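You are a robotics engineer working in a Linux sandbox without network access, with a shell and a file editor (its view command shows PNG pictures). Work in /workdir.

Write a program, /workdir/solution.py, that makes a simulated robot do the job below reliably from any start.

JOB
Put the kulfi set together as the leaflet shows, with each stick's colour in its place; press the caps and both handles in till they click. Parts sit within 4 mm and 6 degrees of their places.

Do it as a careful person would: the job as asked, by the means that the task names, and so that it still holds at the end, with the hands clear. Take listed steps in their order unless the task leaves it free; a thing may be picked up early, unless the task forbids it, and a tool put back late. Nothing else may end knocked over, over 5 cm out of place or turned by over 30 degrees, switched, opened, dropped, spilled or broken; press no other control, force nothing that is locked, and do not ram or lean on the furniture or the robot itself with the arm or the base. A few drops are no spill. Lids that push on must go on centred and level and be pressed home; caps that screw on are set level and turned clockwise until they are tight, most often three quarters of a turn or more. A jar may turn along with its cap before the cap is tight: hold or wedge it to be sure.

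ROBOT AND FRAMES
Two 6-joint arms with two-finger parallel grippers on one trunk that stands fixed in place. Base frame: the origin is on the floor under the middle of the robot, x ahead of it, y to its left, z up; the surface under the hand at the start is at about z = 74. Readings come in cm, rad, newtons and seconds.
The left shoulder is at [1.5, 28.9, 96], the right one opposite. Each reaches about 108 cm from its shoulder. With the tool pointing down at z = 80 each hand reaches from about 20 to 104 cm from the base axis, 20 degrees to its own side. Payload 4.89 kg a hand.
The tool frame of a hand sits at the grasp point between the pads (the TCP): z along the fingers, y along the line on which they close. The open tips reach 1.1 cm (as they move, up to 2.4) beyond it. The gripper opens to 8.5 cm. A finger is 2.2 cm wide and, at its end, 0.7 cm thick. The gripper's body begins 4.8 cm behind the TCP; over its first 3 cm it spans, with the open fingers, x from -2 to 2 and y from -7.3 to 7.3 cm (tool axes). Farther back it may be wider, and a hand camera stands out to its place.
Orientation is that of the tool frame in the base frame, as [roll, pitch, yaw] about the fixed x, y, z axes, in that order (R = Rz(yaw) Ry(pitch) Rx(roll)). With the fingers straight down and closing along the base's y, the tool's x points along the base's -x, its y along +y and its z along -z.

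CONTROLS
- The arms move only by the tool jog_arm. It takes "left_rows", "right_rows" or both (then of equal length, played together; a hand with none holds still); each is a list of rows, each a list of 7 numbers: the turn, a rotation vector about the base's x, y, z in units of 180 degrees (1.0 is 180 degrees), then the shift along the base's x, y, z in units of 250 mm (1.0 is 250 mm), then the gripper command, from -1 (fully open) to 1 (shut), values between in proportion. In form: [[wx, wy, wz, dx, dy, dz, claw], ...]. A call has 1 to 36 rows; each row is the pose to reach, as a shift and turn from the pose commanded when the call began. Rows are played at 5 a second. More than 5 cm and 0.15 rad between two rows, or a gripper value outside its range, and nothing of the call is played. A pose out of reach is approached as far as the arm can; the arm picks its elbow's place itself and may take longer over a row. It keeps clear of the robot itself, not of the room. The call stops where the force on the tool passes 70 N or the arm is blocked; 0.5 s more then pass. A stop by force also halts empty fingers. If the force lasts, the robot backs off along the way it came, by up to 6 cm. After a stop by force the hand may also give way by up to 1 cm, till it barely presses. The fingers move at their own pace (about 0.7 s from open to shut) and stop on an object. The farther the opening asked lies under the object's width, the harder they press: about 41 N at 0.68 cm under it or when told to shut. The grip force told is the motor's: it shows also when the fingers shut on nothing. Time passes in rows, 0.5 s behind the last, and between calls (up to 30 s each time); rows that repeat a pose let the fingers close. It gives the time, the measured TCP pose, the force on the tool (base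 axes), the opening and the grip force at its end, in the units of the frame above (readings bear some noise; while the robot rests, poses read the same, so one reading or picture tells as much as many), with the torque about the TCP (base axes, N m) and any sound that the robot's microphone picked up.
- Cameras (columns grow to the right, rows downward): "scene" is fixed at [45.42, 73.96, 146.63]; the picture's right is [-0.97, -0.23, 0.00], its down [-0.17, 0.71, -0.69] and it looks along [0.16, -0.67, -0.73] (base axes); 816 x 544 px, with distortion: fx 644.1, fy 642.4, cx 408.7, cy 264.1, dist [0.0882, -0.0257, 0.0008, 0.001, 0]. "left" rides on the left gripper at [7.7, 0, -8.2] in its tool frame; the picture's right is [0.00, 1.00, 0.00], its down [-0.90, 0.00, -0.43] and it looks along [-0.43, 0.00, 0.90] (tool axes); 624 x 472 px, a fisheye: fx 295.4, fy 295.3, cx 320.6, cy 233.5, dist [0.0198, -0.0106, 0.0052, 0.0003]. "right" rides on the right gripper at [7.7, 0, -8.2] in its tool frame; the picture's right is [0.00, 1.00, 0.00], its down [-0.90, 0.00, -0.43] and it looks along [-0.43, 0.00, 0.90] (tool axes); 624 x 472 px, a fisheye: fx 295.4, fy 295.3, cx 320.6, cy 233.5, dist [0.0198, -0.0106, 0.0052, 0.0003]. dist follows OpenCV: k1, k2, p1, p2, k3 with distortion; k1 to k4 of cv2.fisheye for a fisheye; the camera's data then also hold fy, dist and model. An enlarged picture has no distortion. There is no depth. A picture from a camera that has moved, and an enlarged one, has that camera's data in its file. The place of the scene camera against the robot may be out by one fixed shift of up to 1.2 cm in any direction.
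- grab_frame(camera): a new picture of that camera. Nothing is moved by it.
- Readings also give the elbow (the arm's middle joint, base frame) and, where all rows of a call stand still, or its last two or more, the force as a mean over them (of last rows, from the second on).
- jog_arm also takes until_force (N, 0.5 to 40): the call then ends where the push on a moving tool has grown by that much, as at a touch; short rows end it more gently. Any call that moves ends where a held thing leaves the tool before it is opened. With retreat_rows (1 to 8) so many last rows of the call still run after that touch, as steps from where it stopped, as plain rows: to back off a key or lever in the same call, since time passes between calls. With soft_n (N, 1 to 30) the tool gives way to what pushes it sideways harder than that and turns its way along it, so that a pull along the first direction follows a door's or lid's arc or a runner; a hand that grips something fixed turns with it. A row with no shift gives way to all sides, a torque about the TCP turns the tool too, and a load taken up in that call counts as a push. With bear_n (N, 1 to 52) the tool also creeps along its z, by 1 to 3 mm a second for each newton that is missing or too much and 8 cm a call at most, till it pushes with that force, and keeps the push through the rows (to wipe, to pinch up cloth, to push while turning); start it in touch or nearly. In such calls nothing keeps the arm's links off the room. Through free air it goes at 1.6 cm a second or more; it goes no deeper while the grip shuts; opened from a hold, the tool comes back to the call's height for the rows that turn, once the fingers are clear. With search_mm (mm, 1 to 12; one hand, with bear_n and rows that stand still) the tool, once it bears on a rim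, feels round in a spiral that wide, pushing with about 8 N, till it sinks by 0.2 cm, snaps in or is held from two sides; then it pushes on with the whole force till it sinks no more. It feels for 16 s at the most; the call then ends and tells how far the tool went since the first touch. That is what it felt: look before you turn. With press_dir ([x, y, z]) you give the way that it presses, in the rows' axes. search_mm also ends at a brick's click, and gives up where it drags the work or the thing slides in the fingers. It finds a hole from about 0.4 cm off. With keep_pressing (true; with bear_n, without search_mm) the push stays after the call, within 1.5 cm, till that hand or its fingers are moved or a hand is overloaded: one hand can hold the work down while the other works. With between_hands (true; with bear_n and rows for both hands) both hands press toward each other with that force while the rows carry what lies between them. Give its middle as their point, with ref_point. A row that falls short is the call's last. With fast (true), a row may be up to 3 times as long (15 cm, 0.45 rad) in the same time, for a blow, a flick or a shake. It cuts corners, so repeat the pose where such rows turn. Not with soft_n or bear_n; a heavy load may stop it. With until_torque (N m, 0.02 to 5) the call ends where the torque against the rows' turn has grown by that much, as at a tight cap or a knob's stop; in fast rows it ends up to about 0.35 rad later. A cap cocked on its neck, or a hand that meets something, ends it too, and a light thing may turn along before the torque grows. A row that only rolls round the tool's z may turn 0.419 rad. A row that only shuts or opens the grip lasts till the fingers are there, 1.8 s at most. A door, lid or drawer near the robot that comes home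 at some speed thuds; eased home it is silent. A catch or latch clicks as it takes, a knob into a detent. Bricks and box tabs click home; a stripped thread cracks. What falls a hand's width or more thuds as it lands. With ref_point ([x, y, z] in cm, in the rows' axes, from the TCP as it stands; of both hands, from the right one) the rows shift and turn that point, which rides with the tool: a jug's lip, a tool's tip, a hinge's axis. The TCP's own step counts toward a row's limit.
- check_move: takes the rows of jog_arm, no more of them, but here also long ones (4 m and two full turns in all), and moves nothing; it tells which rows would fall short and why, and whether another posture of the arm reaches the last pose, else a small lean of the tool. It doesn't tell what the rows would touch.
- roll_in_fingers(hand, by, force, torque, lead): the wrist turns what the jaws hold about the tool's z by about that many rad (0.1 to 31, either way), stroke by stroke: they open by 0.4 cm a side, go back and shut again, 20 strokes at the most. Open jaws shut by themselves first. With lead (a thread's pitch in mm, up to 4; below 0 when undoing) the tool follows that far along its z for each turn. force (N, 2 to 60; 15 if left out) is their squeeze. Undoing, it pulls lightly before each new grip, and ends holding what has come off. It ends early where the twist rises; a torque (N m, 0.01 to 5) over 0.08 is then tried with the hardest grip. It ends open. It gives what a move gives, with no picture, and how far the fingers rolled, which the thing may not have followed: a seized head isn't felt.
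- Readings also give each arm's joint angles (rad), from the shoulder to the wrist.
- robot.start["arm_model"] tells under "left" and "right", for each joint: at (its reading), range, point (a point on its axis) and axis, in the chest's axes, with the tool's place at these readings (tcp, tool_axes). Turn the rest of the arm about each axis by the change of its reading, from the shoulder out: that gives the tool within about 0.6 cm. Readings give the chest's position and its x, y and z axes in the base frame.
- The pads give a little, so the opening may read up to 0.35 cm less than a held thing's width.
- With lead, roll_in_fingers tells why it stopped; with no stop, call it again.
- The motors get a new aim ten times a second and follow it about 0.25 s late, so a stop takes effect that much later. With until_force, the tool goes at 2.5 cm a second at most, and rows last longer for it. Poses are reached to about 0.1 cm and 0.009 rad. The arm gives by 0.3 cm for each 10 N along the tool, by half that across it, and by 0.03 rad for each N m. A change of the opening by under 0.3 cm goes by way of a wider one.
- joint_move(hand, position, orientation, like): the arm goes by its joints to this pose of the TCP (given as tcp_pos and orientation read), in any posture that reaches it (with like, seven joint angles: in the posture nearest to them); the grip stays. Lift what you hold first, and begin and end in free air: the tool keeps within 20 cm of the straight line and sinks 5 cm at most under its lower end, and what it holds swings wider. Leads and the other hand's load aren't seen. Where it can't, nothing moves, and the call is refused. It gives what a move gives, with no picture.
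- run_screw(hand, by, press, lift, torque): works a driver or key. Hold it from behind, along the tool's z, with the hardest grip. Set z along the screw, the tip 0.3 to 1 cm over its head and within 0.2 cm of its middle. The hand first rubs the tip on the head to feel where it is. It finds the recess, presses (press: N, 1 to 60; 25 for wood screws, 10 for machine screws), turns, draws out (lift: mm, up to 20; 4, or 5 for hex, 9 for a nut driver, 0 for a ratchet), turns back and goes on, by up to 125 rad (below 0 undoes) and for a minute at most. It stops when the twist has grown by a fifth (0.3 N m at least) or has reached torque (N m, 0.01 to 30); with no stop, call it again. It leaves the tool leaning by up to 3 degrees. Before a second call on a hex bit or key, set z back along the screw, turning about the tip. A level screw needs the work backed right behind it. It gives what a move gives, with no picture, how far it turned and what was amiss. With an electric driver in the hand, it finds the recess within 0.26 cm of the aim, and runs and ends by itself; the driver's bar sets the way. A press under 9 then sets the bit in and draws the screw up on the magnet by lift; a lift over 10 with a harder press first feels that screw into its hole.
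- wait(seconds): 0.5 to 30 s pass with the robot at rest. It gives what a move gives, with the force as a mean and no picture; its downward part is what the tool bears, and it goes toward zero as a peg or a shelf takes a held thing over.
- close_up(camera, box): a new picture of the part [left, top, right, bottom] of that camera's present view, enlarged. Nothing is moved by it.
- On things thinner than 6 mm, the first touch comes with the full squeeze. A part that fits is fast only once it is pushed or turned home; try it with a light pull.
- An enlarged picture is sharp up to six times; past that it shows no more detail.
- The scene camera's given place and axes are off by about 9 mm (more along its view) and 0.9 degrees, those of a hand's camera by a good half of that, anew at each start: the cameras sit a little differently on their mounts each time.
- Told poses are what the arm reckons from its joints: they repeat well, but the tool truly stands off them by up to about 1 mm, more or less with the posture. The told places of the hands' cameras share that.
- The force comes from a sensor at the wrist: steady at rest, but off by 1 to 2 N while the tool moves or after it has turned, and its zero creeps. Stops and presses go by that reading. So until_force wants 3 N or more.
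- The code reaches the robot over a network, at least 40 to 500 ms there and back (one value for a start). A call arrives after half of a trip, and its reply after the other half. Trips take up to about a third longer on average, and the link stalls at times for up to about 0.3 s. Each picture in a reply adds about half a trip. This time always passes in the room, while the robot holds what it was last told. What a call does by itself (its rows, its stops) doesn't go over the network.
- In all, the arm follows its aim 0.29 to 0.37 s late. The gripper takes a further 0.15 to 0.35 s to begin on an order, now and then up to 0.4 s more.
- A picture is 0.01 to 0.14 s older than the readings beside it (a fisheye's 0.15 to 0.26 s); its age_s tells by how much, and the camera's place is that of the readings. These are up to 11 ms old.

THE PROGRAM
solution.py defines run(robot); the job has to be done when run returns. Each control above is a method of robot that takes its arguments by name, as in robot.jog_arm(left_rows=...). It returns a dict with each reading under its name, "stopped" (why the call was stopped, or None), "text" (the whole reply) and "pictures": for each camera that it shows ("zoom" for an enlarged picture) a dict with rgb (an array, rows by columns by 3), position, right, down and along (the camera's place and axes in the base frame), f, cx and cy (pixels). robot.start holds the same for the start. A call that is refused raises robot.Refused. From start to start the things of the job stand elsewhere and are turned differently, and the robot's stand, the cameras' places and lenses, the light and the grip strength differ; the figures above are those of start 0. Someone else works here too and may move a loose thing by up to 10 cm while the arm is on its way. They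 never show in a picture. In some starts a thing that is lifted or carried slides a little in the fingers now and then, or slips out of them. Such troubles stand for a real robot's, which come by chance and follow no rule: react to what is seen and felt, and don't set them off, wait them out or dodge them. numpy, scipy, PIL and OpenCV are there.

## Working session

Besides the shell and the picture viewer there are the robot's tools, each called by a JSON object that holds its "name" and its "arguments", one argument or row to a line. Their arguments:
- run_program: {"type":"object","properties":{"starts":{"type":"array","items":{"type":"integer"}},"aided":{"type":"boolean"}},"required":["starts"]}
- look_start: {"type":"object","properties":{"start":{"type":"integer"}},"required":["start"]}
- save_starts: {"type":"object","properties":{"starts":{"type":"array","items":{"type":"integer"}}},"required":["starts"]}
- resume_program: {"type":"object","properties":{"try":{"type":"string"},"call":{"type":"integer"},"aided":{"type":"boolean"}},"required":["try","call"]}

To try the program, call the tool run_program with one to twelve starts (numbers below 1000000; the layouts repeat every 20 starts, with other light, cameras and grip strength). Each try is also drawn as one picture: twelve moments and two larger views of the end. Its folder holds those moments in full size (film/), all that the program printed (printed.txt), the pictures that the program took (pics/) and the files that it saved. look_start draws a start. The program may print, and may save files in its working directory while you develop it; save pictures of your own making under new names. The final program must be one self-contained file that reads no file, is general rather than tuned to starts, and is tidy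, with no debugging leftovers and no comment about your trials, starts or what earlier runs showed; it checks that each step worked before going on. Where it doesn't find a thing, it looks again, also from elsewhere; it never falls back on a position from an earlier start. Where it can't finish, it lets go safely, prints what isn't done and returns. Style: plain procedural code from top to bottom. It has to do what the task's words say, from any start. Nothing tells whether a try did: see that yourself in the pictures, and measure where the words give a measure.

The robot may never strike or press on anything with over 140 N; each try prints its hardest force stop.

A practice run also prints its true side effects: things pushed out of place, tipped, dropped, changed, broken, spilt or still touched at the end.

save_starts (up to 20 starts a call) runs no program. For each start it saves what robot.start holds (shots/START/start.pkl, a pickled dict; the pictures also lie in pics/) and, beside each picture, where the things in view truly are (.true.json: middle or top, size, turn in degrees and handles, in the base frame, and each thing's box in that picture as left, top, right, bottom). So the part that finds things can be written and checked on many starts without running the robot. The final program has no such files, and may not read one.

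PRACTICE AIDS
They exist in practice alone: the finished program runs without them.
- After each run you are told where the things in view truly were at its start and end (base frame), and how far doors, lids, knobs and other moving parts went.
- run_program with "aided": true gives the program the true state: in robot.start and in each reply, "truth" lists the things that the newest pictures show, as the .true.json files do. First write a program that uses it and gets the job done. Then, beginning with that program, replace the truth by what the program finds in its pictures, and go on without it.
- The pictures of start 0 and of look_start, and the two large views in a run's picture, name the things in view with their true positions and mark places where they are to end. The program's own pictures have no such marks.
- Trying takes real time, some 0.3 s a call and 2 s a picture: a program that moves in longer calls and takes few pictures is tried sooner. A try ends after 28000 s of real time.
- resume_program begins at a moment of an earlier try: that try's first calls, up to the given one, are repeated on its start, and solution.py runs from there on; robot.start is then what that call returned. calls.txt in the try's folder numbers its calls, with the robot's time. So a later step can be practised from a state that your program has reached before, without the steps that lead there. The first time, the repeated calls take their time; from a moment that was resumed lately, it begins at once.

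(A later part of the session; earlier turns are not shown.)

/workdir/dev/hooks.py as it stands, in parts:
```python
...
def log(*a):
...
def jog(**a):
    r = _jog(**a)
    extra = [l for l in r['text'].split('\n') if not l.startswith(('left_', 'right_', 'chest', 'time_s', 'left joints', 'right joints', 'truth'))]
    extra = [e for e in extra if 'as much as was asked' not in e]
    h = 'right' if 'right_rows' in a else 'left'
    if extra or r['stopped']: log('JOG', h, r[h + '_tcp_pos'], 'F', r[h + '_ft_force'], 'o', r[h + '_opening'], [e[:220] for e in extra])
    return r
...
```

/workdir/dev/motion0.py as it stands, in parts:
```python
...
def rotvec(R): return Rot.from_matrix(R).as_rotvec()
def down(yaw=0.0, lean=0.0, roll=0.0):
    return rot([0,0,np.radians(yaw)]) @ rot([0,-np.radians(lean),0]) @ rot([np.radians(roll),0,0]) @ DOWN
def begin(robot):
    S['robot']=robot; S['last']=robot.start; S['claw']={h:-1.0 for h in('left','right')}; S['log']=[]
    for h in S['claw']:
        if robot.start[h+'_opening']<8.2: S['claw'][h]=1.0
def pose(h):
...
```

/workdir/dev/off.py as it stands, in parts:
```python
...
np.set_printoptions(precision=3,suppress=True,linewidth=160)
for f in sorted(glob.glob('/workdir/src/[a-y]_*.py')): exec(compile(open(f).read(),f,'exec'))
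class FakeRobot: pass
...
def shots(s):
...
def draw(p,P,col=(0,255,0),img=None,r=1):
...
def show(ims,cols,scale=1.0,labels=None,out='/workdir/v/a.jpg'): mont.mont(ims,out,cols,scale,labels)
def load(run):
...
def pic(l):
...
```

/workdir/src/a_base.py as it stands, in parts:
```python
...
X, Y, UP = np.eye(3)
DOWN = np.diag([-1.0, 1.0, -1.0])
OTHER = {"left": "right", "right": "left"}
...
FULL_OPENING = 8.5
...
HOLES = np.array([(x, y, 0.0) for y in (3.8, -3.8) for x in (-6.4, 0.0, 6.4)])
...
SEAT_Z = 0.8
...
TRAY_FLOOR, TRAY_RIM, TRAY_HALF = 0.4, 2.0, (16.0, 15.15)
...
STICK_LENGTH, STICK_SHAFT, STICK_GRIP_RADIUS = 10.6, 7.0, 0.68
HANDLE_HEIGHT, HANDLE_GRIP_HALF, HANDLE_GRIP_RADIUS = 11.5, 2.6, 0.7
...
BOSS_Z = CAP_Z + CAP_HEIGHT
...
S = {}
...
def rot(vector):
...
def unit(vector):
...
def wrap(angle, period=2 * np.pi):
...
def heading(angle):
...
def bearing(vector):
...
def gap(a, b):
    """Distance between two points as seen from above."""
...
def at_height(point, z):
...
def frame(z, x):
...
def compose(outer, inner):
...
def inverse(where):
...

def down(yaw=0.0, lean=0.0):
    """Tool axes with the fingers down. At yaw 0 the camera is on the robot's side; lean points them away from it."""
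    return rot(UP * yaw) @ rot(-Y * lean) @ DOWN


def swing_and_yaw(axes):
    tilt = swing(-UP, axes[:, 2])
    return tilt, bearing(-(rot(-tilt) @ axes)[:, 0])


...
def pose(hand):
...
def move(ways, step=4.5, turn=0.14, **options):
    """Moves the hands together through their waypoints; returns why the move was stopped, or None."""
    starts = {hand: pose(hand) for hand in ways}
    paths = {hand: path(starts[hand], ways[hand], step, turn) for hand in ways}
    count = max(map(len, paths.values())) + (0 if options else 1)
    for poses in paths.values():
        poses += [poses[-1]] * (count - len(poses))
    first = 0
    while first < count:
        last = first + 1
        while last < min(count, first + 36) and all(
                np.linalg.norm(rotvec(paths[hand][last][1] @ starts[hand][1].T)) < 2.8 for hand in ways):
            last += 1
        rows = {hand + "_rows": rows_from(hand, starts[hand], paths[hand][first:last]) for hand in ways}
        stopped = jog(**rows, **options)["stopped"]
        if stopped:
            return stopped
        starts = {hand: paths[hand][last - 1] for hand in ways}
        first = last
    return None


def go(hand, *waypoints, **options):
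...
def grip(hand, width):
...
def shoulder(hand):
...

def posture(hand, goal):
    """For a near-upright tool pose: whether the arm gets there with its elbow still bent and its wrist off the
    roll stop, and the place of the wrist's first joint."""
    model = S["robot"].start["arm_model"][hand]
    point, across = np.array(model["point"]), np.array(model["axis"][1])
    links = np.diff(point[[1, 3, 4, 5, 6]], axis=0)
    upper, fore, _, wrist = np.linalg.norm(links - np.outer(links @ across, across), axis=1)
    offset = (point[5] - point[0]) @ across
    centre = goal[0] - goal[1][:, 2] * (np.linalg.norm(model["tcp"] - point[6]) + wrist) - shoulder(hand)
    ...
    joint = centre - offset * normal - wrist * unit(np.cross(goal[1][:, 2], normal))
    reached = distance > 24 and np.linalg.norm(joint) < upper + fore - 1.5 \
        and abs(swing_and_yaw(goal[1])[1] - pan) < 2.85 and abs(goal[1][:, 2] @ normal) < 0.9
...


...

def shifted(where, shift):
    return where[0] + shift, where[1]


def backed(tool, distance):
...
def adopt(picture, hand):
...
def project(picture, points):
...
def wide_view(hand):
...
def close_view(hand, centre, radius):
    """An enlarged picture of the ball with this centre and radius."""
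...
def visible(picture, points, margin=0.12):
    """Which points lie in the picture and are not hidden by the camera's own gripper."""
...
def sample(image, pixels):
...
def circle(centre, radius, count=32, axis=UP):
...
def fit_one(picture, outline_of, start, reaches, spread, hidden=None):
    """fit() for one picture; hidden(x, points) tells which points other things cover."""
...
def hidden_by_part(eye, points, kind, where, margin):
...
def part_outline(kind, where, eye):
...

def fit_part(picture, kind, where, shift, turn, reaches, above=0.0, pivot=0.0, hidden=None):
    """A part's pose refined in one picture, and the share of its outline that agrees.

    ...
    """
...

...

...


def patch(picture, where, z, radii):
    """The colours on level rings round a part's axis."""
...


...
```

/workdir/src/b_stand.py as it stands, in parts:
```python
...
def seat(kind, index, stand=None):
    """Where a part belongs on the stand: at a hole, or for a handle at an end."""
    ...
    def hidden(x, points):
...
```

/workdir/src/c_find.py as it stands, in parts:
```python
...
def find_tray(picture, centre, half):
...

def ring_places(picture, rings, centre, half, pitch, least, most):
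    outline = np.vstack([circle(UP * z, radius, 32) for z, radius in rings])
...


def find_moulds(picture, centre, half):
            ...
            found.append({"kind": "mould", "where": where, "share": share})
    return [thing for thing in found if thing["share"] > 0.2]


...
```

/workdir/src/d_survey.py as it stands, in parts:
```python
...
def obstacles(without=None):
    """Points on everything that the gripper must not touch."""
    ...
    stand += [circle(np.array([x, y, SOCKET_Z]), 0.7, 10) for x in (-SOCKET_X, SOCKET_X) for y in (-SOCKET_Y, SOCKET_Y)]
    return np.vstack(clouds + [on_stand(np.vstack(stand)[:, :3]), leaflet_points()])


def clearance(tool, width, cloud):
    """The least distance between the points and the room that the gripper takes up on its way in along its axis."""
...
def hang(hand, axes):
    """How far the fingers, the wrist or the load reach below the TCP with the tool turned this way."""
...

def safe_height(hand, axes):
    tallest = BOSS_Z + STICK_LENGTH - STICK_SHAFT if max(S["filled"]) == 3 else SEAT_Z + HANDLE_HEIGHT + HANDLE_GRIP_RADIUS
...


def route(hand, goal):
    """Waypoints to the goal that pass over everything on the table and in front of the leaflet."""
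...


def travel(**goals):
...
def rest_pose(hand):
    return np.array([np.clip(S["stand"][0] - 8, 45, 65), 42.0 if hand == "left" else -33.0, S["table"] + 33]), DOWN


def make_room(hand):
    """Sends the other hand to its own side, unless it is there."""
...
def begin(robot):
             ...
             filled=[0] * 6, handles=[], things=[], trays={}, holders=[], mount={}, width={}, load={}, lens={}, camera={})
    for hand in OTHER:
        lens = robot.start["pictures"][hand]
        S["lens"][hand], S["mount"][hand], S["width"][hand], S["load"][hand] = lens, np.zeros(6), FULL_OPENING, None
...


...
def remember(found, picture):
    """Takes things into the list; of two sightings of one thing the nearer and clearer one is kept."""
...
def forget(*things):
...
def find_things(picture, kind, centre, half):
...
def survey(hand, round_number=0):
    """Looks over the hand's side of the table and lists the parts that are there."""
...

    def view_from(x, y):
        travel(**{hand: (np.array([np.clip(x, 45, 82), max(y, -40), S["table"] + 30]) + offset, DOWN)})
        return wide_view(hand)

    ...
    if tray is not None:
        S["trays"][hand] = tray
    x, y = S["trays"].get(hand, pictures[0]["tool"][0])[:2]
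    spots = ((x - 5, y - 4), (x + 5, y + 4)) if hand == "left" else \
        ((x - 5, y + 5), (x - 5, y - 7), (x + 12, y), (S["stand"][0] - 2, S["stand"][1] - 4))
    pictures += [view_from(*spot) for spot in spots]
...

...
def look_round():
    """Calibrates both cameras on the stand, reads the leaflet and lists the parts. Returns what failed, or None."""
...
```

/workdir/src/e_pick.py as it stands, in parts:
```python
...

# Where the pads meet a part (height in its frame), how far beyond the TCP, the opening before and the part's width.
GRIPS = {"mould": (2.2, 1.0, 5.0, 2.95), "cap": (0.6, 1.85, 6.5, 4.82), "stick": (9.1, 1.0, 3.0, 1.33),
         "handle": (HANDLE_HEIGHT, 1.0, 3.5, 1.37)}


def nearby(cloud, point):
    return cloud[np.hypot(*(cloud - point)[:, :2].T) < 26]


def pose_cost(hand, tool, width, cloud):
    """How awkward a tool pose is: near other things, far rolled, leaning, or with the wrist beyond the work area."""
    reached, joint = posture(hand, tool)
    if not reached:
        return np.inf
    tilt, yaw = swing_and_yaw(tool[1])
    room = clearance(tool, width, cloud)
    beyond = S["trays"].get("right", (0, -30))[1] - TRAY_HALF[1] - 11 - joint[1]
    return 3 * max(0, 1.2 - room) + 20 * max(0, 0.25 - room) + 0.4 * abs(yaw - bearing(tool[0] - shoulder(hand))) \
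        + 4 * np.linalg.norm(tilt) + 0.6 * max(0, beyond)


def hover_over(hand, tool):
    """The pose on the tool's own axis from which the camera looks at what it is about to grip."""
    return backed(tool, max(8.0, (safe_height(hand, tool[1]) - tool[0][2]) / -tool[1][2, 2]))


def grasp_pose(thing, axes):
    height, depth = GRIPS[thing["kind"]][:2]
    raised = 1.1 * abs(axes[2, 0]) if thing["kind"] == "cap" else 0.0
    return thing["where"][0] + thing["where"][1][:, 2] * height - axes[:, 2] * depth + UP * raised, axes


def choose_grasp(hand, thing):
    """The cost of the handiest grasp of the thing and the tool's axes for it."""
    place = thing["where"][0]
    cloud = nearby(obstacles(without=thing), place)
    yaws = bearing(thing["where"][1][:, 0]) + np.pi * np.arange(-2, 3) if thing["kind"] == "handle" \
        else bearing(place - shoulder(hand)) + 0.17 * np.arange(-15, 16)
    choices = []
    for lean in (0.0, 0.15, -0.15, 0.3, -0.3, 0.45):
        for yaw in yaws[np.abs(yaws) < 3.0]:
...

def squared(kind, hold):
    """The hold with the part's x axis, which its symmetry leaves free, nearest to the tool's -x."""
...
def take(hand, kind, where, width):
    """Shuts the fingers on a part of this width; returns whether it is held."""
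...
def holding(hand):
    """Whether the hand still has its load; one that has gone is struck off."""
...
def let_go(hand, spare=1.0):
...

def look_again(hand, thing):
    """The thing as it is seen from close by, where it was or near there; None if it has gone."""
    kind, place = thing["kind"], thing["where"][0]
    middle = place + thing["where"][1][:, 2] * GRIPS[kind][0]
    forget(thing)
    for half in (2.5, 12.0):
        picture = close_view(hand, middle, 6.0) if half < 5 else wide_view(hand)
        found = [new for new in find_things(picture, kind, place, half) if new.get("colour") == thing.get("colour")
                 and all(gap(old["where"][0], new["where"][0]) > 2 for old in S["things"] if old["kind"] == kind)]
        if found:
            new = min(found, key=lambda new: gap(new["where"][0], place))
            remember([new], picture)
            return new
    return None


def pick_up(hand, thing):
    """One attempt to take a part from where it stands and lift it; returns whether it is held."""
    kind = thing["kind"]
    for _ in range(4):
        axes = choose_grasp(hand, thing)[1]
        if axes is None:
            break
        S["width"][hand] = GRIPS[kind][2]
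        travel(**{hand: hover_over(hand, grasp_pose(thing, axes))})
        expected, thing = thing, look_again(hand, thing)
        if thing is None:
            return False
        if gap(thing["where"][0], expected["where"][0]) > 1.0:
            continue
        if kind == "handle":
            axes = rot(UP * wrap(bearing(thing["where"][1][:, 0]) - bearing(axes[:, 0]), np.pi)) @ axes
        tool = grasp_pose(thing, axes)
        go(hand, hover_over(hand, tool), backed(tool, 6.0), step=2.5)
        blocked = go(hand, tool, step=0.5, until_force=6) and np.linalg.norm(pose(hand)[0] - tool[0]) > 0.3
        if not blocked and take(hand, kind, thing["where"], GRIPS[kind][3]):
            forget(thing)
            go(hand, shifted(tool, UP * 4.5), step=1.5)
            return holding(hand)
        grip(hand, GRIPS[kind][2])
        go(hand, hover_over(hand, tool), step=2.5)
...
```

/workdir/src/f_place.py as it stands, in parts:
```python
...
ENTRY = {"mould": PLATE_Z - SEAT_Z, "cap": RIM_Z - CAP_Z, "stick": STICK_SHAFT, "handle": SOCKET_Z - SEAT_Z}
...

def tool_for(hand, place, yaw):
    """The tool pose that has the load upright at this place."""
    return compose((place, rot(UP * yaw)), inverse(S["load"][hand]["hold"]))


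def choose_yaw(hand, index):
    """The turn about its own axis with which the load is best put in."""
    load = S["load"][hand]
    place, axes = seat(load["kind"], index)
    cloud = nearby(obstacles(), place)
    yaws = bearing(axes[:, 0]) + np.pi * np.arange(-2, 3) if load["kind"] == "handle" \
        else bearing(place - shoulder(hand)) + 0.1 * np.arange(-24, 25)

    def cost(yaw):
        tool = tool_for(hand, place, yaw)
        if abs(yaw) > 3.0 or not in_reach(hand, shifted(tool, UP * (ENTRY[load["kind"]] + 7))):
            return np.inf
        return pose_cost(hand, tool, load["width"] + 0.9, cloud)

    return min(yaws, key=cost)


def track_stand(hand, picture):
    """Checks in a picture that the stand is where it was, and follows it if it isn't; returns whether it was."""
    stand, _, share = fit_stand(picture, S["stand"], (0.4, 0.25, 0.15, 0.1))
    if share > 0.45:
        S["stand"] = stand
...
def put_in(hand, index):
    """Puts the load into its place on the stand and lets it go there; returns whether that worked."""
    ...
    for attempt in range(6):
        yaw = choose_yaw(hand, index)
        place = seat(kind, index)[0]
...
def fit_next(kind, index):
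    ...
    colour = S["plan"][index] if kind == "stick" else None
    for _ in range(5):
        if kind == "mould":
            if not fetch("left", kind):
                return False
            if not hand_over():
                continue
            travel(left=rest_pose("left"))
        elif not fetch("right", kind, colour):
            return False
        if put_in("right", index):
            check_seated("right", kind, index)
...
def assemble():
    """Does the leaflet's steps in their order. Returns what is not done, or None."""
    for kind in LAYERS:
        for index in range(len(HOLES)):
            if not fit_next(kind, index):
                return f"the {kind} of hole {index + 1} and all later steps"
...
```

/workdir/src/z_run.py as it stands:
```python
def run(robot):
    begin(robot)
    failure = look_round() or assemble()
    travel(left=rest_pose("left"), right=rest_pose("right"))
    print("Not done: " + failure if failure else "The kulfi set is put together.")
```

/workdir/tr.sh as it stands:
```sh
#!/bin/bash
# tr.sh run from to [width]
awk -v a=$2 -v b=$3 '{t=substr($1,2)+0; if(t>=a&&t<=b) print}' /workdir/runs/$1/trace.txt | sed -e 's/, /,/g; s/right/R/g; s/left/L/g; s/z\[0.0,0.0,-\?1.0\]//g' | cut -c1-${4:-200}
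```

```bash
cd /workdir/dev && sed -i "s/extra = \[e for e in extra if 'as much as was asked' not in e\]/extra = [e for e in extra if not any(w in e for w in ('as much as was asked', 'so far'))]/" hooks.py && cat > t7.py <<'EOF'
from off import *
ims=[]
for run,ks in (('009_start4',(69,73,75)),('009_start7',(76,80,81))):
    L=load(run)
    for k in ks:
        p=pic(L[k]); ld=S['load']['right']; w=compose(p['tool'],ld['hold']); kind=ld['kind']
        o=part_outline(kind,w,p['eye'])[:,:3]; o=o[~hidden_by_part(p['eye'],o,kind,w,-0.015)&visible(p,o)]
        ims.append(draw(p,o,(0,255,255)))
show(ims,3,0.8)
for s in range(20):
    d,T=shots(s); st=[t for t in T if t['name']=='kulfi stand'][0]; print(s,st['centre'][:2],st['yaw'],end='; ')
EOF
python t7.py
```

```text
0 [59.1, 2.9] -88.0; 1 [79.7, 3.3] 101.0; 2 [65.1, 6.4] 175.0; 3 [60.3, 2.6] 180.0; 4 [49.1, -1.0] -150.0; 5 [67.5, 2.0] -2.0; 6 [71.6, 7.6] 175.0; 7 [65.1, -7.5] -90.0; 8 [64.6, 2.3] -14.0; 9 [74.5, 6.7] -179.0; 10 [71.6, 2.8] -89.0; 11 [57.5, -1.8] 81.0; 12 [65.6, 3.0] -91.0; 13 [54.5, -2.9] 28.0; 14 [76.3, 3.0] -96.0; 15 [64.4, 3.2] -88.0; 16 [75.7, 4.3] -93.0; 17 [77.2, -1.1] -93.0; 18 [60.8, 0.2] 154.0; 19 [57.4, -1.0] 1.0; 
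```

View /workdir/v/a.jpg

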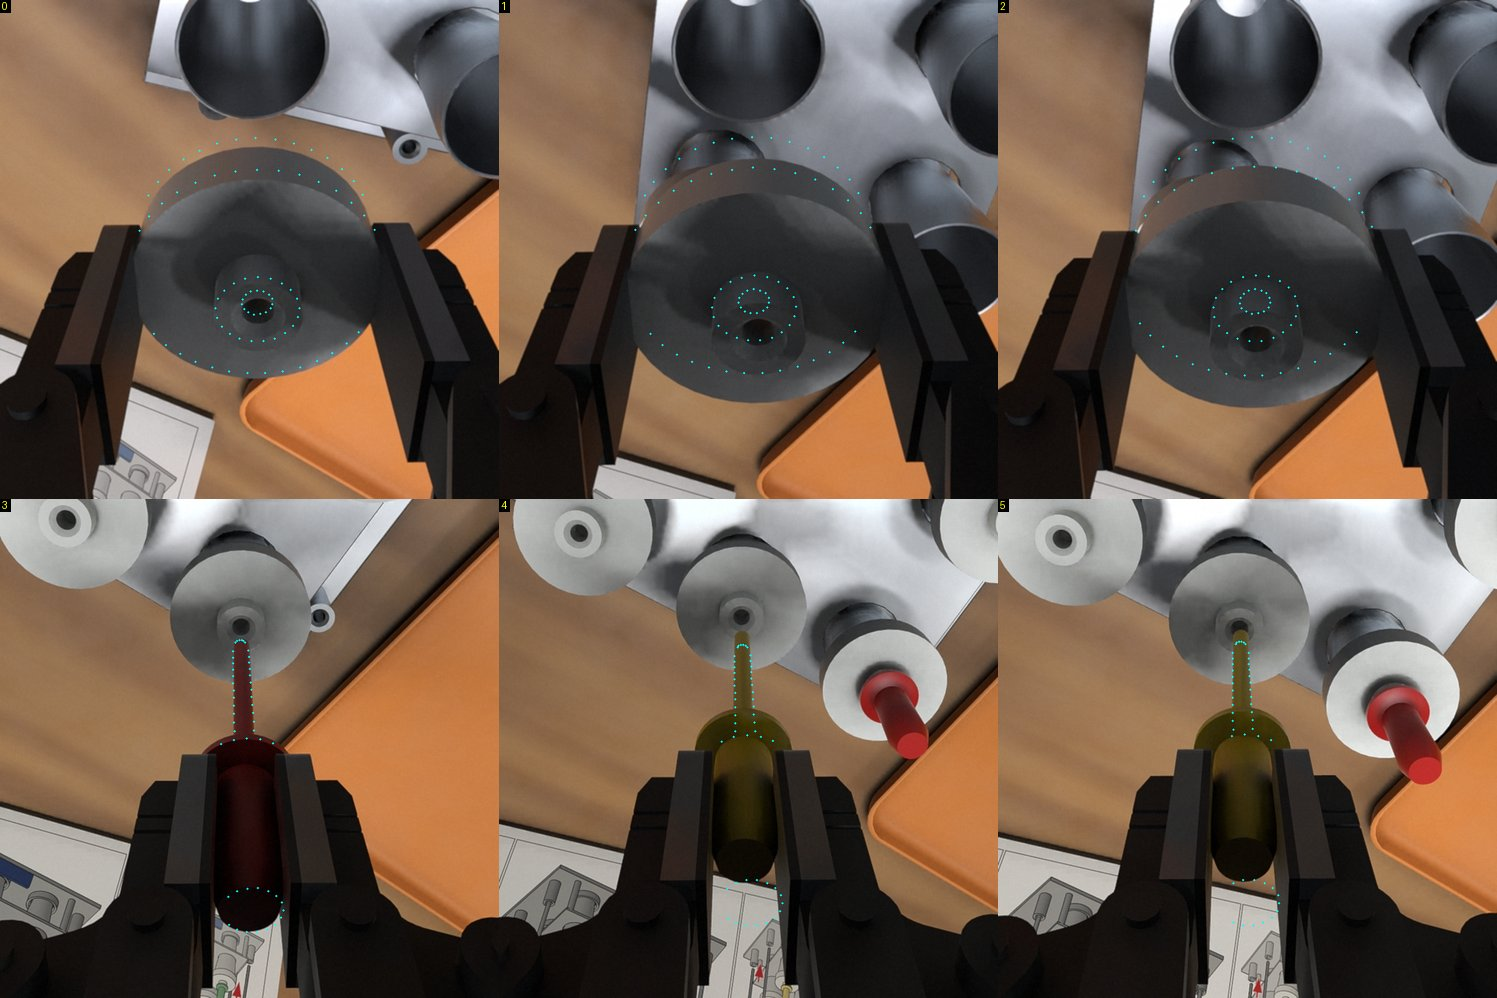

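```bash
cd /workdir && python - <<'EOF'
def sub(p,old,new):
    s=open(p).read(); assert old in s,(p,old[:60]); open(p,'w').write(s.replace(old,new))
def between(p,a,b,new):
    s=open(p).read(); i=s.index(a); j=s.index(b,i) if b else len(s); open(p,'w').write(s[:i]+new+s[j:])
A='src/a_base.py'
between(A,'def down(','def swing_and_yaw','''def down(yaw=0.0, lean=0.0, roll=0.0):
    """Tool axes with the fingers down. At yaw 0 the camera is on the robot's side; lean points them away from it."""
    return rot(UP * yaw) @ rot(X * roll) @ rot(-Y * lean) @ DOWN


''')
sub(A,'''    """For a near-upright tool pose: whether the arm gets there with its elbow still bent and its wrist off the
    roll stop, and the place of the wrist's first joint."""''','''    """How much reach the arm has to spare at this tool pose; below 0 also where its wrist would near its roll stop
    or its dead point, or the forearm would stand out over the table's right edge."""''')
between(A,'    reached = distance > 24','def shifted','''    if distance < 24 or abs(swing_and_yaw(goal[1])[1] - pan) > 2.85 or abs(goal[1][:, 2] @ normal) > 0.9:
        return -1.0
    return min(upper + fore - 1.2 - np.linalg.norm(joint), joint[1] + shoulder(hand)[1] - S["edge"] - 8.0)


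def in_reach(hand, goal):
    return spare_reach(hand, goal) > 0


''')
sub(A,'def posture(hand, goal):','def spare_reach(hand, goal):')
between(A,'def fit_part(','def patch(','''def turned(where, turn, pivot):
    """The pose turned about its own axes through the point at height pivot."""
    return compose(where, (UP * pivot - rot(turn) @ UP * pivot, rot(turn)))


def fit_part(picture, kind, where, shift, turn, reaches, above=0.0, pivot=0.0, hidden=None):
    """A part's pose refined in one picture, and the share of its outline that agrees.

    shift and turn say how far it may be off along and about its own axes, turning at height pivot.
    What lies lower than above is taken to be out of sight.
    """
    def posed(x):
        return turned(shifted(where, where[1] @ x[:3]), x[3:], pivot)

    def covered(x, points):
        out = hidden_by_part(picture["eye"], points, kind, posed(x), -0.015) | (points[:, 2] < above)
        return out if hidden is None else out | hidden(points)

    x, share = fit_one(picture, lambda x: part_outline(kind, posed(x), picture["eye"]), np.zeros(6), reaches,
                       [*shift, *turn], covered)
    return posed(x), share


def search_part(picture, kind, poses, shifts, most, above=0.0):
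    """Tries a part's outline in each pose with each shift; returns the best few results that differ."""
    small = cv2.GaussianBlur(picture["tone"], (0, 0), 1.2)[::2, ::2]
    slope = cv2.Sobel(small, cv2.CV_32F, 1, 0) / 8 + 1j * cv2.Sobel(small, cv2.CV_32F, 0, 1) / 8
    field = (slope ** 2).sum(axis=2) / ((np.abs(slope) ** 2).sum(axis=2) + 12)
    scores = np.full((len(poses), len(shifts)), -1.0)
    for row, where in zip(scores, poses):
        outline = part_outline(kind, where, picture["eye"])
        points = outline[:, :3]
        outline = outline[visible(picture, points) & (points[:, 2] > above)
                          & ~hidden_by_part(picture["eye"], points, kind, where, -0.015)]
        if len(outline) > 10:
            along = unit(project(picture, outline[:, :3] + 0.01 * outline[:, 3:]) - project(picture, outline[:, :3]))
            pixels = project(picture, (outline[:, :3] + shifts[:, None]).reshape(-1, 3))
            u, v = np.clip(np.round(pixels / 2).astype(int), 0, np.array(field.shape[::-1]) - 1).T
            row[:] = -(field[v, u].reshape(len(shifts), -1) * (along @ [1, -1j]) ** 2).real.mean(axis=1)
    best = []
    for k in np.argsort(-scores, axis=None)[:300]:
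        where = shifted(poses[k // len(shifts)], shifts[k % len(shifts)])
        if len(best) < most and all(np.linalg.norm(where[0] - old[0]) + 6 * np.linalg.norm(where[1] - old[1]) > 0.6
                                    for old in best):
            best.append(where)
    return best


def grid(way_a, steps_a, way_b, steps_b):
    return np.array([way_a * a + way_b * b for a in steps_a for b in steps_b])


''')
sub('src/c_find.py','def ring_places(','''def find_edge(picture, tray):
    """The y of the table's right edge: the strongest change of colour on a line that runs ahead beyond the tray."""
    ys = np.arange(tray[1] - TRAY_HALF[1] - 6, tray[1] - TRAY_HALF[1] - 32, -0.25)
    points = at_height(X * tray[0], S["table"]) + grid(Y, ys, X, np.arange(-10.0, 13.0))
    colours = np.median(sample(picture["tone"], project(picture, points)).reshape(len(ys), -1, 3), axis=1)
    colours /= colours.mean(axis=1, keepdims=True)
    change = np.linalg.norm(colours[4:] - colours[:-4], axis=1)
    return ys[2 + np.argmax(change > 0.7 * change.max())]


def ring_places(''')
EOF
cd dev; cat > t8.py <<'EOF'
from off import *
out=[]
for s in range(20):
    d,T=shots(s); p=adopt(d['pictures']['right'],'right'); t=find_tray(p,np.array([62,-31,0.]),22)
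    out.append('%d: %s %.1f d%.1f'%(s,t[:2].round(1),find_edge(p,t),find_edge(p,t)-t[1]))
print('; '.join(out))
for run in ('009_start0','009_start1','009_start4','009_start7'):
    L=load(run); k=[k for k,l in enumerate(L) if 'survey' in l['who']]; t=L[-1]['S']['trays']['right']
    print(run,t,[round(find_edge(pic(L[j]),t),1) for j in k[:4]])
EOF
python t8.py
```

```text
0: [ 59.2 -27. ] -59.1 d-32.1; 1: [ 70. -27.] -59.1 d-32.1; 2: [ 59.2 -27. ] -59.4 d-32.4; 3: [ 54.8 -32.6] -64.2 d-31.6; 4: [ 54.8 -32.2] -64.6 d-32.4; 5: [ 59.2 -27. ] -59.4 d-32.4; 6: [ 64.4 -28.2] -60.9 d-32.7; 7: [ 64.  -37.4] -69.8 d-32.4; 8: [ 61.2 -28.6] -59.5 d-30.9; 9: [ 69.2 -26.6] -60.0 d-33.4; 10: [ 70.  -27.8] -60.0 d-32.2; 11: [ 59.2 -31.8] -64.7 d-32.9; 12: [ 63.6 -27.4] -59.3 d-31.9; 13: [ 59.6 -32.2] -65.3 d-33.1; 14: [ 68. -27.] -52.1 d-25.1; 15: [ 64.8 -27. ] -59.4 d-32.4; 16: [ 73.2 -25.8] -59.7 d-33.9; 17: [ 72.4 -36.2] -60.4 d-24.1; 18: [ 64. -33.] -65.4 d-32.4; 19: [ 54.4 -31.8] -64.2 d-32.4
009_start0 [ 59.393 -27.167   0.   ] [np.float64(-59.6), np.float64(-59.6), np.float64(-59.6), np.float64(-59.6)]
009_start1 [ 69.489 -27.421   0.   ] [np.float64(-59.8), np.float64(-59.6), np.float64(-59.6), np.float64(-59.8)]
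009_start4 [ 54.72  -31.975   0.   ] [np.float64(-64.4), np.float64(-64.1), np.float64(-64.4), np.float64(-64.4)]
009_start7 [ 64.419 -37.025   0.   ] [np.float64(-69.4), np.float64(-69.4), np.float64(-69.7), np.float64(-69.4)]
```

```bash
cd /workdir && cat > dev/ed.py <<'EOF'
def sub(p,old,new):
    p='/workdir/src/'+p; s=open(p).read(); assert old in s,(p,old[:70]); open(p,'w').write(s.replace(old,new))
def between(p,a,b,new):
    p='/workdir/src/'+p; s=open(p).read(); i=s.index(a); j=s.index(b,i) if b else len(s); open(p,'w').write(s[:i]+new+s[j:])
A,B,C,D,E,F='a_base.py','b_stand.py','c_find.py','d_survey.py','e_pick.py','f_place.py'
EOF
cd dev && python - <<'EOF'
from ed import *
sub(A,'S["edge"] - 8.0)','S["edge"] - 8.5)')
sub(C,'''    colours = np.median(sample(picture["tone"], project(picture, points)).reshape(len(ys), -1, 3), axis=1)
    colours /= colours.mean(axis=1, keepdims=True)
    change = np.linalg.norm(colours[4:] - colours[:-4], axis=1)
''','''    colours = sample(picture["tone"], project(picture, points)).reshape(len(ys), -1, 3)
    colours /= colours.mean(axis=2, keepdims=True)
    seen = visible(picture, points, 0.5).reshape(len(ys), -1)
    change = np.median(np.linalg.norm(colours[4:] - colours[:-4], axis=2) * (seen[4:] & seen[:-4]), axis=1)
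''')
sub(A,'''        if stopped:
            return stopped
''','''        if stopped and "blocked" in stopped and not options:
            raise RuntimeError("the arm met something on its way")
        if stopped:
            return stopped
''')
sub(D,'''    for hand in OTHER:
        lens =''','''    S["edge"] = shoulder("right")[1] - 16
    for hand in OTHER:
        lens =''')
sub(D,'''    return np.vstack(clouds + [on_stand''','''    clouds.append(at_height(Y * S["edge"], S["table"]) + grid(X, np.arange(30, 112, 2.0), UP, np.arange(0, 28, 3.0)))
    return np.vstack(clouds + [on_stand''')
sub(D,'''        travel(**{hand: (np.array([np.clip(x, 45, 82), max(y, -40), S["table"] + 30]) + offset, DOWN)})
''','''        goal = np.array([np.clip(x, 45, 82), y, S["table"] + 30]) + offset, DOWN
        while not in_reach(hand, goal):
            goal = shifted(goal, unit(rest_pose(hand)[0] - goal[0]))
        travel(**{hand: goal})
''')
sub(D,'''        S["trays"][hand] = tray
''','''        S["trays"][hand] = tray
        if hand == "right":
            S["edge"] = find_edge(pictures[0], tray)
''')
sub(D,'42.0 if hand == "left" else -33.0','42.0 if hand == "left" else -30.0')
sub(C,'''    return [thing for thing in found if thing["share"] > 0.2]''','''    return [thing for thing in found if thing["share"] > 0.33]''')

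between(E,'# Where the pads meet','def squared(','''# Where the pads meet a part (height in its frame), how far beyond the TCP, the opening before and the part's width.
# A mould is picked up by its tip and passed on to be held by its rim.
GRIPS = {"tip": (2.2, 1.0, 5.0, 2.95), "mould": (8.2, 0.5, 6.0, 4.0), "cap": (0.6, 1.85, 6.5, 4.8),
         "stick": (9.1, 1.0, 3.0, 1.33), "handle": (HANDLE_HEIGHT, 1.0, 3.5, 1.37)}


def grip_of(hand, kind):
    return GRIPS["tip" if (hand, kind) == ("left", "mould") else kind]


def slants(kind):
    """The ways (lean, roll) in which the tool may stand slanted on a part."""
    rolls = (0.0, 0.15, -0.15, 0.3, -0.3, 0.45, -0.45) if kind == "handle" else (0.0,)
    return [(lean, roll) for lean in (0.0, 0.15, 0.3, 0.45, 0.6) for roll in rolls if np.hypot(lean, roll) < 0.61]


def nearby(cloud, point):
    return cloud[np.hypot(*(cloud - point)[:, :2].T) < 28]


def pose_cost(hand, tool, above, width, cloud):
    """How awkward a tool pose is, reached from the pose above: near other things, far rolled or slanted."""
    if not in_reach(hand, tool) or not in_reach(hand, above):
        return np.inf
    tilt, yaw = swing_and_yaw(tool[1])
    room = clearance(tool, width, cloud)
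    return 3 * max(0, 1.0 - room) + 25 * max(0, 0.25 - room) + 0.3 * abs(yaw - bearing(tool[0] - shoulder(hand))) \\
        + 2.5 * np.linalg.norm(tilt)


def yaws_for(hand, kind, where):
    if kind == "handle":
        return [yaw for yaw in bearing(where[1][:, 0]) + np.pi * np.arange(-2, 3) if abs(yaw) < 3.1]
    return [yaw for yaw in bearing(where[0] - shoulder(hand)) + 0.13 * np.arange(-19, 20) if abs(yaw) < 3.0]


def hover_over(hand, tool):
    """The pose on the tool's own axis from which the camera looks at what it is about to grip."""
    return backed(tool, max(8.0, (safe_height(hand, tool[1]) - tool[0][2]) / -tool[1][2, 2]))


def grasp_pose(hand, kind, where, axes):
    height, depth = grip_of(hand, kind)[:2]
    raised = 1.1 * abs(axes[2, 0]) if kind == "cap" else 0.0
    return where[0] + where[1][:, 2] * height - axes[:, 2] * depth + UP * raised, axes


def choose_grasp(hand, thing, slant_costs):
    """The cost of the handiest grasp of the thing, counting what its slant costs later, and the tool's axes for it."""
    kind, where = thing["kind"], thing["where"]
    cloud = nearby(obstacles(without=thing), where[0])
    best = np.inf, None
    for slant, later in sorted(slant_costs.items(), key=lambda item: item[1]):
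        if later + 2.5 * np.hypot(*slant) < best[0]:
            for yaw in yaws_for(hand, kind, where):
                tool = grasp_pose(hand, kind, where, down(yaw, *slant))
                cost = later + pose_cost(hand, tool, hover_over(hand, tool), grip_of(hand, kind)[2], cloud)
                if cost < best[0] and in_reach(hand, (at_height(tool[0], tool[0][2] + 16), tool[1])):
                    best = cost, tool[1]
    return best


''')
between(E,'def look_again(',None,'''def look_again(hand, thing):
    """The thing as it is seen from close by, where it was or near there; None if it has gone."""
    kind, place = thing["kind"], thing["where"][0]
    middle = place + thing["where"][1][:, 2] * grip_of(hand, kind)[0]
    forget(thing)
    for half in (2.5, 12.0):
        picture = close_view(hand, middle, 6.0) if half < 5 else wide_view(hand)
        found = [new for new in find_things(picture, kind, place, half) if new.get("colour") == thing.get("colour")
                 and all(gap(old["where"][0], new["where"][0]) > 2 for old in S["things"] if old["kind"] == kind)]
        if found:
            new = min(found, key=lambda new: gap(new["where"][0], place))
            remember([new], picture)
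            return new
    return None


def pick_up(hand, thing, slant_costs):
    """Takes a part from where it stands and lifts it; returns whether it is held."""
    kind = thing["kind"]
    _, _, before, width = grip_of(hand, kind)
    for _ in range(4):
        axes = choose_grasp(hand, thing, slant_costs)[1]
        if axes is None:
            break
        S["width"][hand] = before
        travel(**{hand: hover_over(hand, grasp_pose(hand, kind, thing["where"], axes))})
        expected, thing = thing, look_again(hand, thing)
        if thing is None:
            return False
        if gap(thing["where"][0], expected["where"][0]) > 1.0:
            continue
        if kind == "handle":
            axes = rot(UP * wrap(bearing(thing["where"][1][:, 0]) - bearing(expected["where"][1][:, 0]), np.pi)) @ axes
        tool = grasp_pose(hand, kind, thing["where"], axes)
        go(hand, hover_over(hand, tool), backed(tool, 6.0), step=2.5)
        blocked = go(hand, tool, step=0.5, until_force=6) and np.linalg.norm(pose(hand)[0] - tool[0]) > 0.3
        if not blocked and take(hand, kind, thing["where"], width):
            forget(thing)
            go(hand, shifted(tool, UP * 4.5), step=1.5)
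            return holding(hand)
        grip(hand, before)
        go(hand, hover_over(hand, tool), step=2.5)
    forget(thing)
    return False


def fetch(hand, kind, colour, slant_costs):
    """Gets a part of this kind into the hand, looking the table over again if none is known."""
    for round_number in range(1, 5):
        for _ in range(6):
            things = [thing for thing in S["things"] if thing["kind"] == kind and thing.get("colour") == colour]
            if not things:
                break
            if pick_up(hand, min(things, key=lambda thing: choose_grasp(hand, thing, slant_costs)[0]), slant_costs):
                return True
        make_room(hand)
        S["width"][hand] = FULL_OPENING
        survey(hand, round_number)
    return False


def view_load(hand):
    """An enlarged picture of the load and of what lies just beyond it."""
    load = S["load"][hand]
    where = compose(pose(hand), load["hold"])
    height, radius = {"mould": (6.0, 6.0), "cap": (0.0, 5.5), "stick": (6.0, 6.0), "handle": (8.0, 8.0)}[load["kind"]]
    return close_view(hand, where[0] + where[1][:, 2] * height, radius)


def measure_hold(hand, picture):
    """Measures how the load sits in the fingers, where it may have slid; returns the share of it that agrees."""
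    load, tool = S["load"][hand], pose(hand)
    kind, where = load["kind"], compose(tool, load["hold"])
    pivot = grip_of(hand, kind)[0]
    shift, turn = {"mould": ((0.2, 0.05, 0.2), (0.03, 0.05, 0)), "cap": ((0.2, 0.05, 0.1), (0.02, 0.04, 0)),
                   "stick": ((0.1, 0.03, 0.1), (0.01, 0.03, 0)), "handle": ((0.15, 0.03, 0.1), (0.06, 0.01, 0))}[kind]
    if picture["hand"] != hand:
        shift, turn = (0.2, 0.2, 0.2), (0.05, 0.05, 0)
    best = fit_part(picture, kind, where, shift, turn, (0.4, 0.25, 0.15, 0.1), pivot=pivot)
    if best[1] < 0.85:
        rolls = np.arange(-0.12, 0.121, 0.015) if kind == "handle" else (0.0,)
        turns = np.arange(-0.06, 0.061, 0.03) if kind == "handle" else np.arange(-0.3, 0.301, 0.03)
        poses = [turned(where, tool[1][:, 1] @ where[1] * angle + X * roll, pivot) for angle in turns for roll in rolls]
        steps = np.arange(-1.4, 1.41, 0.14 if kind == "handle" else 0.07)
        for start in search_part(picture, kind, poses, grid(tool[1][:, 0], steps, tool[1][:, 2], steps), 4):
            other = fit_part(picture, kind, start, shift, turn, (0.2, 0.15, 0.1), pivot=pivot)
            if other[1] > best[1] + 0.03:
                best = other
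    if best[1] > 0.4:
        load["hold"] = squared(kind, compose(inverse(tool), best[0]))
    return best[1]


def hand_over(lean):
    """Passes a mould from the left hand, which has its tip, to the right, which takes it by the rim with this lean."""
    way = heading(-0.96)
    middle = np.array([np.clip(S["stand"][0], 50, 60), 0.0, S["table"] + 28])
    giver = middle - 4 * way, frame(way, np.cross(way, UP))

    def taker(where):
        return grasp_pose("right", "mould", where, frame(where[1][:, 2], -UP) @ down(0.0, lean))

    standby = backed(taker((middle - 5.2 * way, frame(way, UP))), 11.5)
    S["width"]["right"] = GRIPS["mould"][2]
    travel(right=(standby[0], down(-0.5)))
    travel(left=giver, right=standby)
    for _ in range(3):
        if not holding("left"):
            break
        measure_hold("left", close_view("right", middle + 2 * way, 6.5))
        where = compose(pose("left"), S["load"]["left"]["hold"])
        tool = taker(where)
        go("right", backed(tool, 4.5), step=2.5)
        blocked = go("right", tool, step=0.5, until_force=5) and np.linalg.norm(pose("right")[0] - tool[0]) > 0.4
        if not blocked and take("right", "mould", where, GRIPS["mould"][3]):
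            let_go("left", 2.5)
            break
        grip("right", GRIPS["mould"][2])
        go("right", standby)
    go("left", backed(giver, 11.0))
    move({"left": [rest_pose("left")], "right": [(pose("right")[0], down(-0.3, lean))]})
    return holding("right")
''')

between(F,'def tool_for(','def track_stand','''def tool_for(hand, place, yaw):
    """The tool pose that has the load upright at this place."""
    return compose((place, rot(UP * yaw)), inverse(S["load"][hand]["hold"]))


def choose_yaw(hand, kind, index, hold):
    """The cost of putting in a part that is held this way, and the best turn about its axis for that."""
    where = seat(kind, index)
    cloud = nearby(obstacles(), where[0])
    rise = max(ENTRY[kind] + 3.5, tallest() + 1.5 - where[0][2])

    def cost(yaw):
        tool = compose((where[0], rot(UP * yaw)), inverse(hold))
        return pose_cost(hand, tool, shifted(tool, UP * rise), GRIPS[kind][3] + 0.9, cloud)

    return min((cost(yaw), yaw) for yaw in yaws_for(hand, kind, where))


def slant_costs(kind, index):
    """For each slant of the right hand's grasp, what it costs to put the part in."""
    origin = np.zeros(3), np.eye(3)
    return {slant: choose_yaw("right", kind, index, inverse(grasp_pose("right", kind, origin, down(0.0, *slant))))[0]
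            for slant in slants(kind)}


''')
sub(F,'yaw = choose_yaw(hand, index)','yaw = choose_yaw(hand, kind, index, S["load"][hand]["hold"])[1]')
between(F,'    for _ in range(5):\n        if kind == "mould":','        if put_in(','''    for _ in range(5):
        costs = slant_costs(kind, index)
        if kind == "mould":
            if not holding("left") and not fetch("left", kind, None, {(lean, 0.0): 0.0 for lean in (0.0, 0.15, 0.3)}):
                return False
            if not hand_over(min(costs, key=costs.get)[0]):
                continue
        elif not fetch("right", kind, colour, costs):
            return False
''')
sub(F,'''        for index in range(len(HOLES)):
''','''        for index in sorted(range(len(HOLES)), key=lambda k: -gap(seat(kind, k)[0], shoulder("right"))):
''')
between(D,'def safe_height(','def route(','''def tallest():
    """The height of the highest part on the table or the stand."""
    if max(S["filled"]) == 3:
        return S["table"] + BOSS_Z + STICK_LENGTH - STICK_SHAFT
    return S["table"] + SEAT_Z + HANDLE_HEIGHT + HANDLE_GRIP_RADIUS


def safe_height(hand, axes):
    return tallest() + 1.5 + hang(hand, axes)


''')
sub('z_run.py','''    failure = look_round() or assemble()
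''','''    try:
        failure = look_round() or assemble()
    except RuntimeError as error:
        failure = f"the rest of the set, as {error}"
''')
EOF
cat >> hooks.py <<'EOF'
_path = path
def path(start, waypoints, step, turn):
    poses = _path(start, waypoints, step, turn)
    return poses
_rows = rows_from
def rows_from(hand, start, poses):
    worst = min(spare_reach(hand, q) for q in poses)
    if worst < -0.7: log('REACH', hand, round(worst, 1), [q[0].round(1).tolist() for q in poses if spare_reach(hand, q) == worst][:1], [f.function for f in _in.stack()[3:6]])
    return _rows(hand, start, poses)
EOF
cat > t9.py <<'EOF'
from off import *
for run in ('009_start0','009_start4','009_start7','009_start1'):
    L=load(run); out=[]
    for k,l in enumerate(L):
        if 'view_load' in l['who'] or ('hand_over' in l['who'] and k<40):
            p=pic(l); S['reply']={**S['reply'],**l['reply']}; h='left' if 'hand_over' in l['who'] else 'right'
            if S['load'][h]['kind']=='mould' and k>35: continue
            h0=S['load'][h]['hold']; t=time.time(); sh=measure_hold(h,p); h1=S['load'][h]['hold']
            out.append('%d%s%s %.2f %s t%.3f (%.1fs)'%(k,h[0],S['load'][h]['kind'][0],sh,h1[0].round(2),h1[1][0,2],time.time()-t))
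    print(run); print(' | '.join(out[:17]))
EOF
python t9.py
```

```text
009_start0
20lm 0.82 [ 0.06 -0.14 -1.2 ] t-0.004 (0.5s) | 22rm 0.83 [0.11 0.21 8.68] t0.020 (0.6s) | 25lm 0.88 [ 0.51 -0.16 -1.22] t0.006 (0.5s) | 27rm 0.81 [ 0.15 -0.23  8.68] t0.011 (0.5s) | 30lm 0.87 [ 0.09 -0.14 -1.18] t-0.010 (0.0s) | 32rm 0.86 [0.19 0.14 8.67] t0.009 (0.5s) | 35lm 0.83 [ 0.1  -0.19 -1.17] t0.006 (0.5s) | 55rc 0.83 [ 0.04 -0.02  2.57] t-0.015 (0.6s) | 59rc 0.81 [-0.08 -0.    2.49] t-0.018 (0.7s) | 63rc 0.81 [-0.02  0.02  2.57] t-0.010 (0.7s) | 67rc 0.74 [-0.09  0.04  2.61] t-0.005 (0.5s) | 75rc 0.71 [0.1  0.   2.51] t-0.010 (0.5s)
009_start4
20lm 0.87 [ 0.14 -0.22 -1.12] t-0.003 (0.0s) | 22rm 0.84 [-0.09 -0.16  8.69] t-0.001 (0.4s) | 25lm 0.89 [ 0.1  -0.19 -1.08] t-0.000 (0.0s) | 27rm 0.92 [-0.08 -0.23  8.58] t-0.002 (0.0s) | 32lm 0.83 [ 0.1  -0.23 -1.21] t-0.002 (0.6s) | 34rm 0.91 [-0.18 -0.14  8.66] t0.008 (0.0s) | 69rc 0.77 [-0.19  0.01  2.46] t-0.017 (0.6s) | 73rc 0.80 [-0.16  0.06  1.88] t0.011 (0.5s) | 75rc 0.80 [-0.07  0.03  1.79] t-0.016 (0.6s) | 77rc 0.79 [-0.13  0.05  1.8 ] t-0.014 (0.6s) | 79rc 0.80 [-0.11  0.05  1.82] t-0.020 (0.6s) | 81rc 0.84 [-0.12  0.03  1.36] t-0.021 (0.5s) | 83rc 0.85 [-0.01  0.04  1.25] t-0.072 (0.5s)
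009_start7
20lm 0.84 [ 0.07 -0.04 -1.21] t0.001 (0.5s) | 22rm 0.82 [ 0.18 -0.06  8.7 ] t0.005 (0.5s) | 25lm 0.28 [-0.   -0.   -1.13] t-0.000 (0.5s) | 27rm 0.51 [0.36 0.01 7.21] t-0.183 (0.5s) | 30lm 0.83 [ 0.22 -0.14 -1.2 ] t-0.001 (0.5s) | 32rm 0.82 [0.09 0.32 8.71] t0.007 (0.5s) | 35lm 0.83 [ 0.08 -0.1  -1.2 ] t0.001 (0.5s) | 51rc 0.79 [ 0.01 -0.03  2.57] t-0.008 (0.5s) | 55rc 0.78 [ 0.04 -0.06  2.5 ] t-0.010 (0.5s) | 59rc 0.79 [-0.07 -0.06  2.57] t-0.016 (0.5s) | 63rc 0.59 [ 0.05 -0.09  2.55] t-0.015 (0.5s) | 67rc 0.73 [ 0.13 -0.06  2.57] t-0.006 (0.5s) | 71rc 0.78 [-0.07 -0.06  2.54] t-0.011 (0.5s) | 75rs 0.85 [ 0.14 -0.09 10.39] t-0.046 (0.4s) | 76rs 0.91 [ 0.28 -0.07 10.09] t-0.030 (0.0s) | 80rs 0.79 [ 0.12 -0.01 10.84] t0.011 (0.3s) | 81rs 0.88 [-0.11  0.   11.36] t-0.012 (0.3s)
009_start1
20lm 0.82 [ 0.12 -0.16 -1.16] t-0.000 (0.5s) | 22rm 0.57 [-0.01 -0.2   8.71] t0.009 (0.4s) | 25lm 0.84 [ 0.26 -0.16 -1.09] t-0.002 (0.5s) | 27rm 0.78 [ 0.11 -0.24  8.72] t0.003 (0.5s) | 30lm 0.87 [ 0.2  -0.16 -1.17] t-0.012 (0.0s) | 32rm 0.60 [ 0.06 -0.36  8.78] t0.006 (0.5s) | 35lm 0.85 [ 0.37 -0.15 -1.1 ] t0.002 (0.0s)
```

```bash
cd /workdir/dev && cat > t7.py <<'EOF'
from off import *
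ims=[]
L=load('009_start7')
for k in (25,27,76,81):
    l=L[k]; p=pic(l); S['reply']={**S['reply'],**l['reply']}; h='left' if 'hand_over' in l['who'] else 'right'
    if k>50: measure_hold(h,p)
    ld=S['load'][h]; w=compose(pose(h),ld['hold']); kind=ld['kind']
    o=part_outline(kind,w,p['eye'])[:,:3]; o=o[~hidden_by_part(p['eye'],o,kind,w,-0.015)&visible(p,o)]
    if k<50: ims.append(draw(p,o,(0,255,255)))
    else:
        g=(255*(p['rgb']/255.)**0.55).astype(np.uint8); g=cv2.resize(g,None,fx=2,fy=2,interpolation=cv2.INTER_CUBIC)
        for u in project(p,o)*2+0.5: cv2.circle(g,(int(u[0]),int(u[1])),1,(0,255,255),-1)
        ims.append(np.hstack([g[280:904,468:780],g[560:1184,468:780]]))
show(ims,2,0.9)
EOF
python t7.py; ../tr.sh 009_start7 125 185 | grep "take\|hold\|insert\|JOG"
```

```text
[130 #65] take (L mould ([54.97,16.14,83.59] ) 2.95) -> True {mould ([-0.004,-0.0,-1.127] z[-0.0,-0.0,1.0]) 2.91}
[145 #71] take (R mould ([59.08,4.18,101.99] z[0.564,-0.824,-0.044]) 4.10) -> True {mould ([-0.04,0.0,8.73] z[0.001,0.001,-1.0]) 4.45}
[159 #77] measure_hold (R <pic 27>) -> 0.23 {mould ([-0.04,0.0,8.73] z[0.001,0.001,-1.0]) 4.45}
[170 #81] insert (R [68.83,-7.66,74.79] 0.80 False) -> (-0.45 False) 
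[185 #89] take (L mould ([65.94,23.99,83.59] ) 2.95) -> True {mould ([0.036,0.0,-1.197] z[-0.001,0.008,1.0]) 2.91}
```

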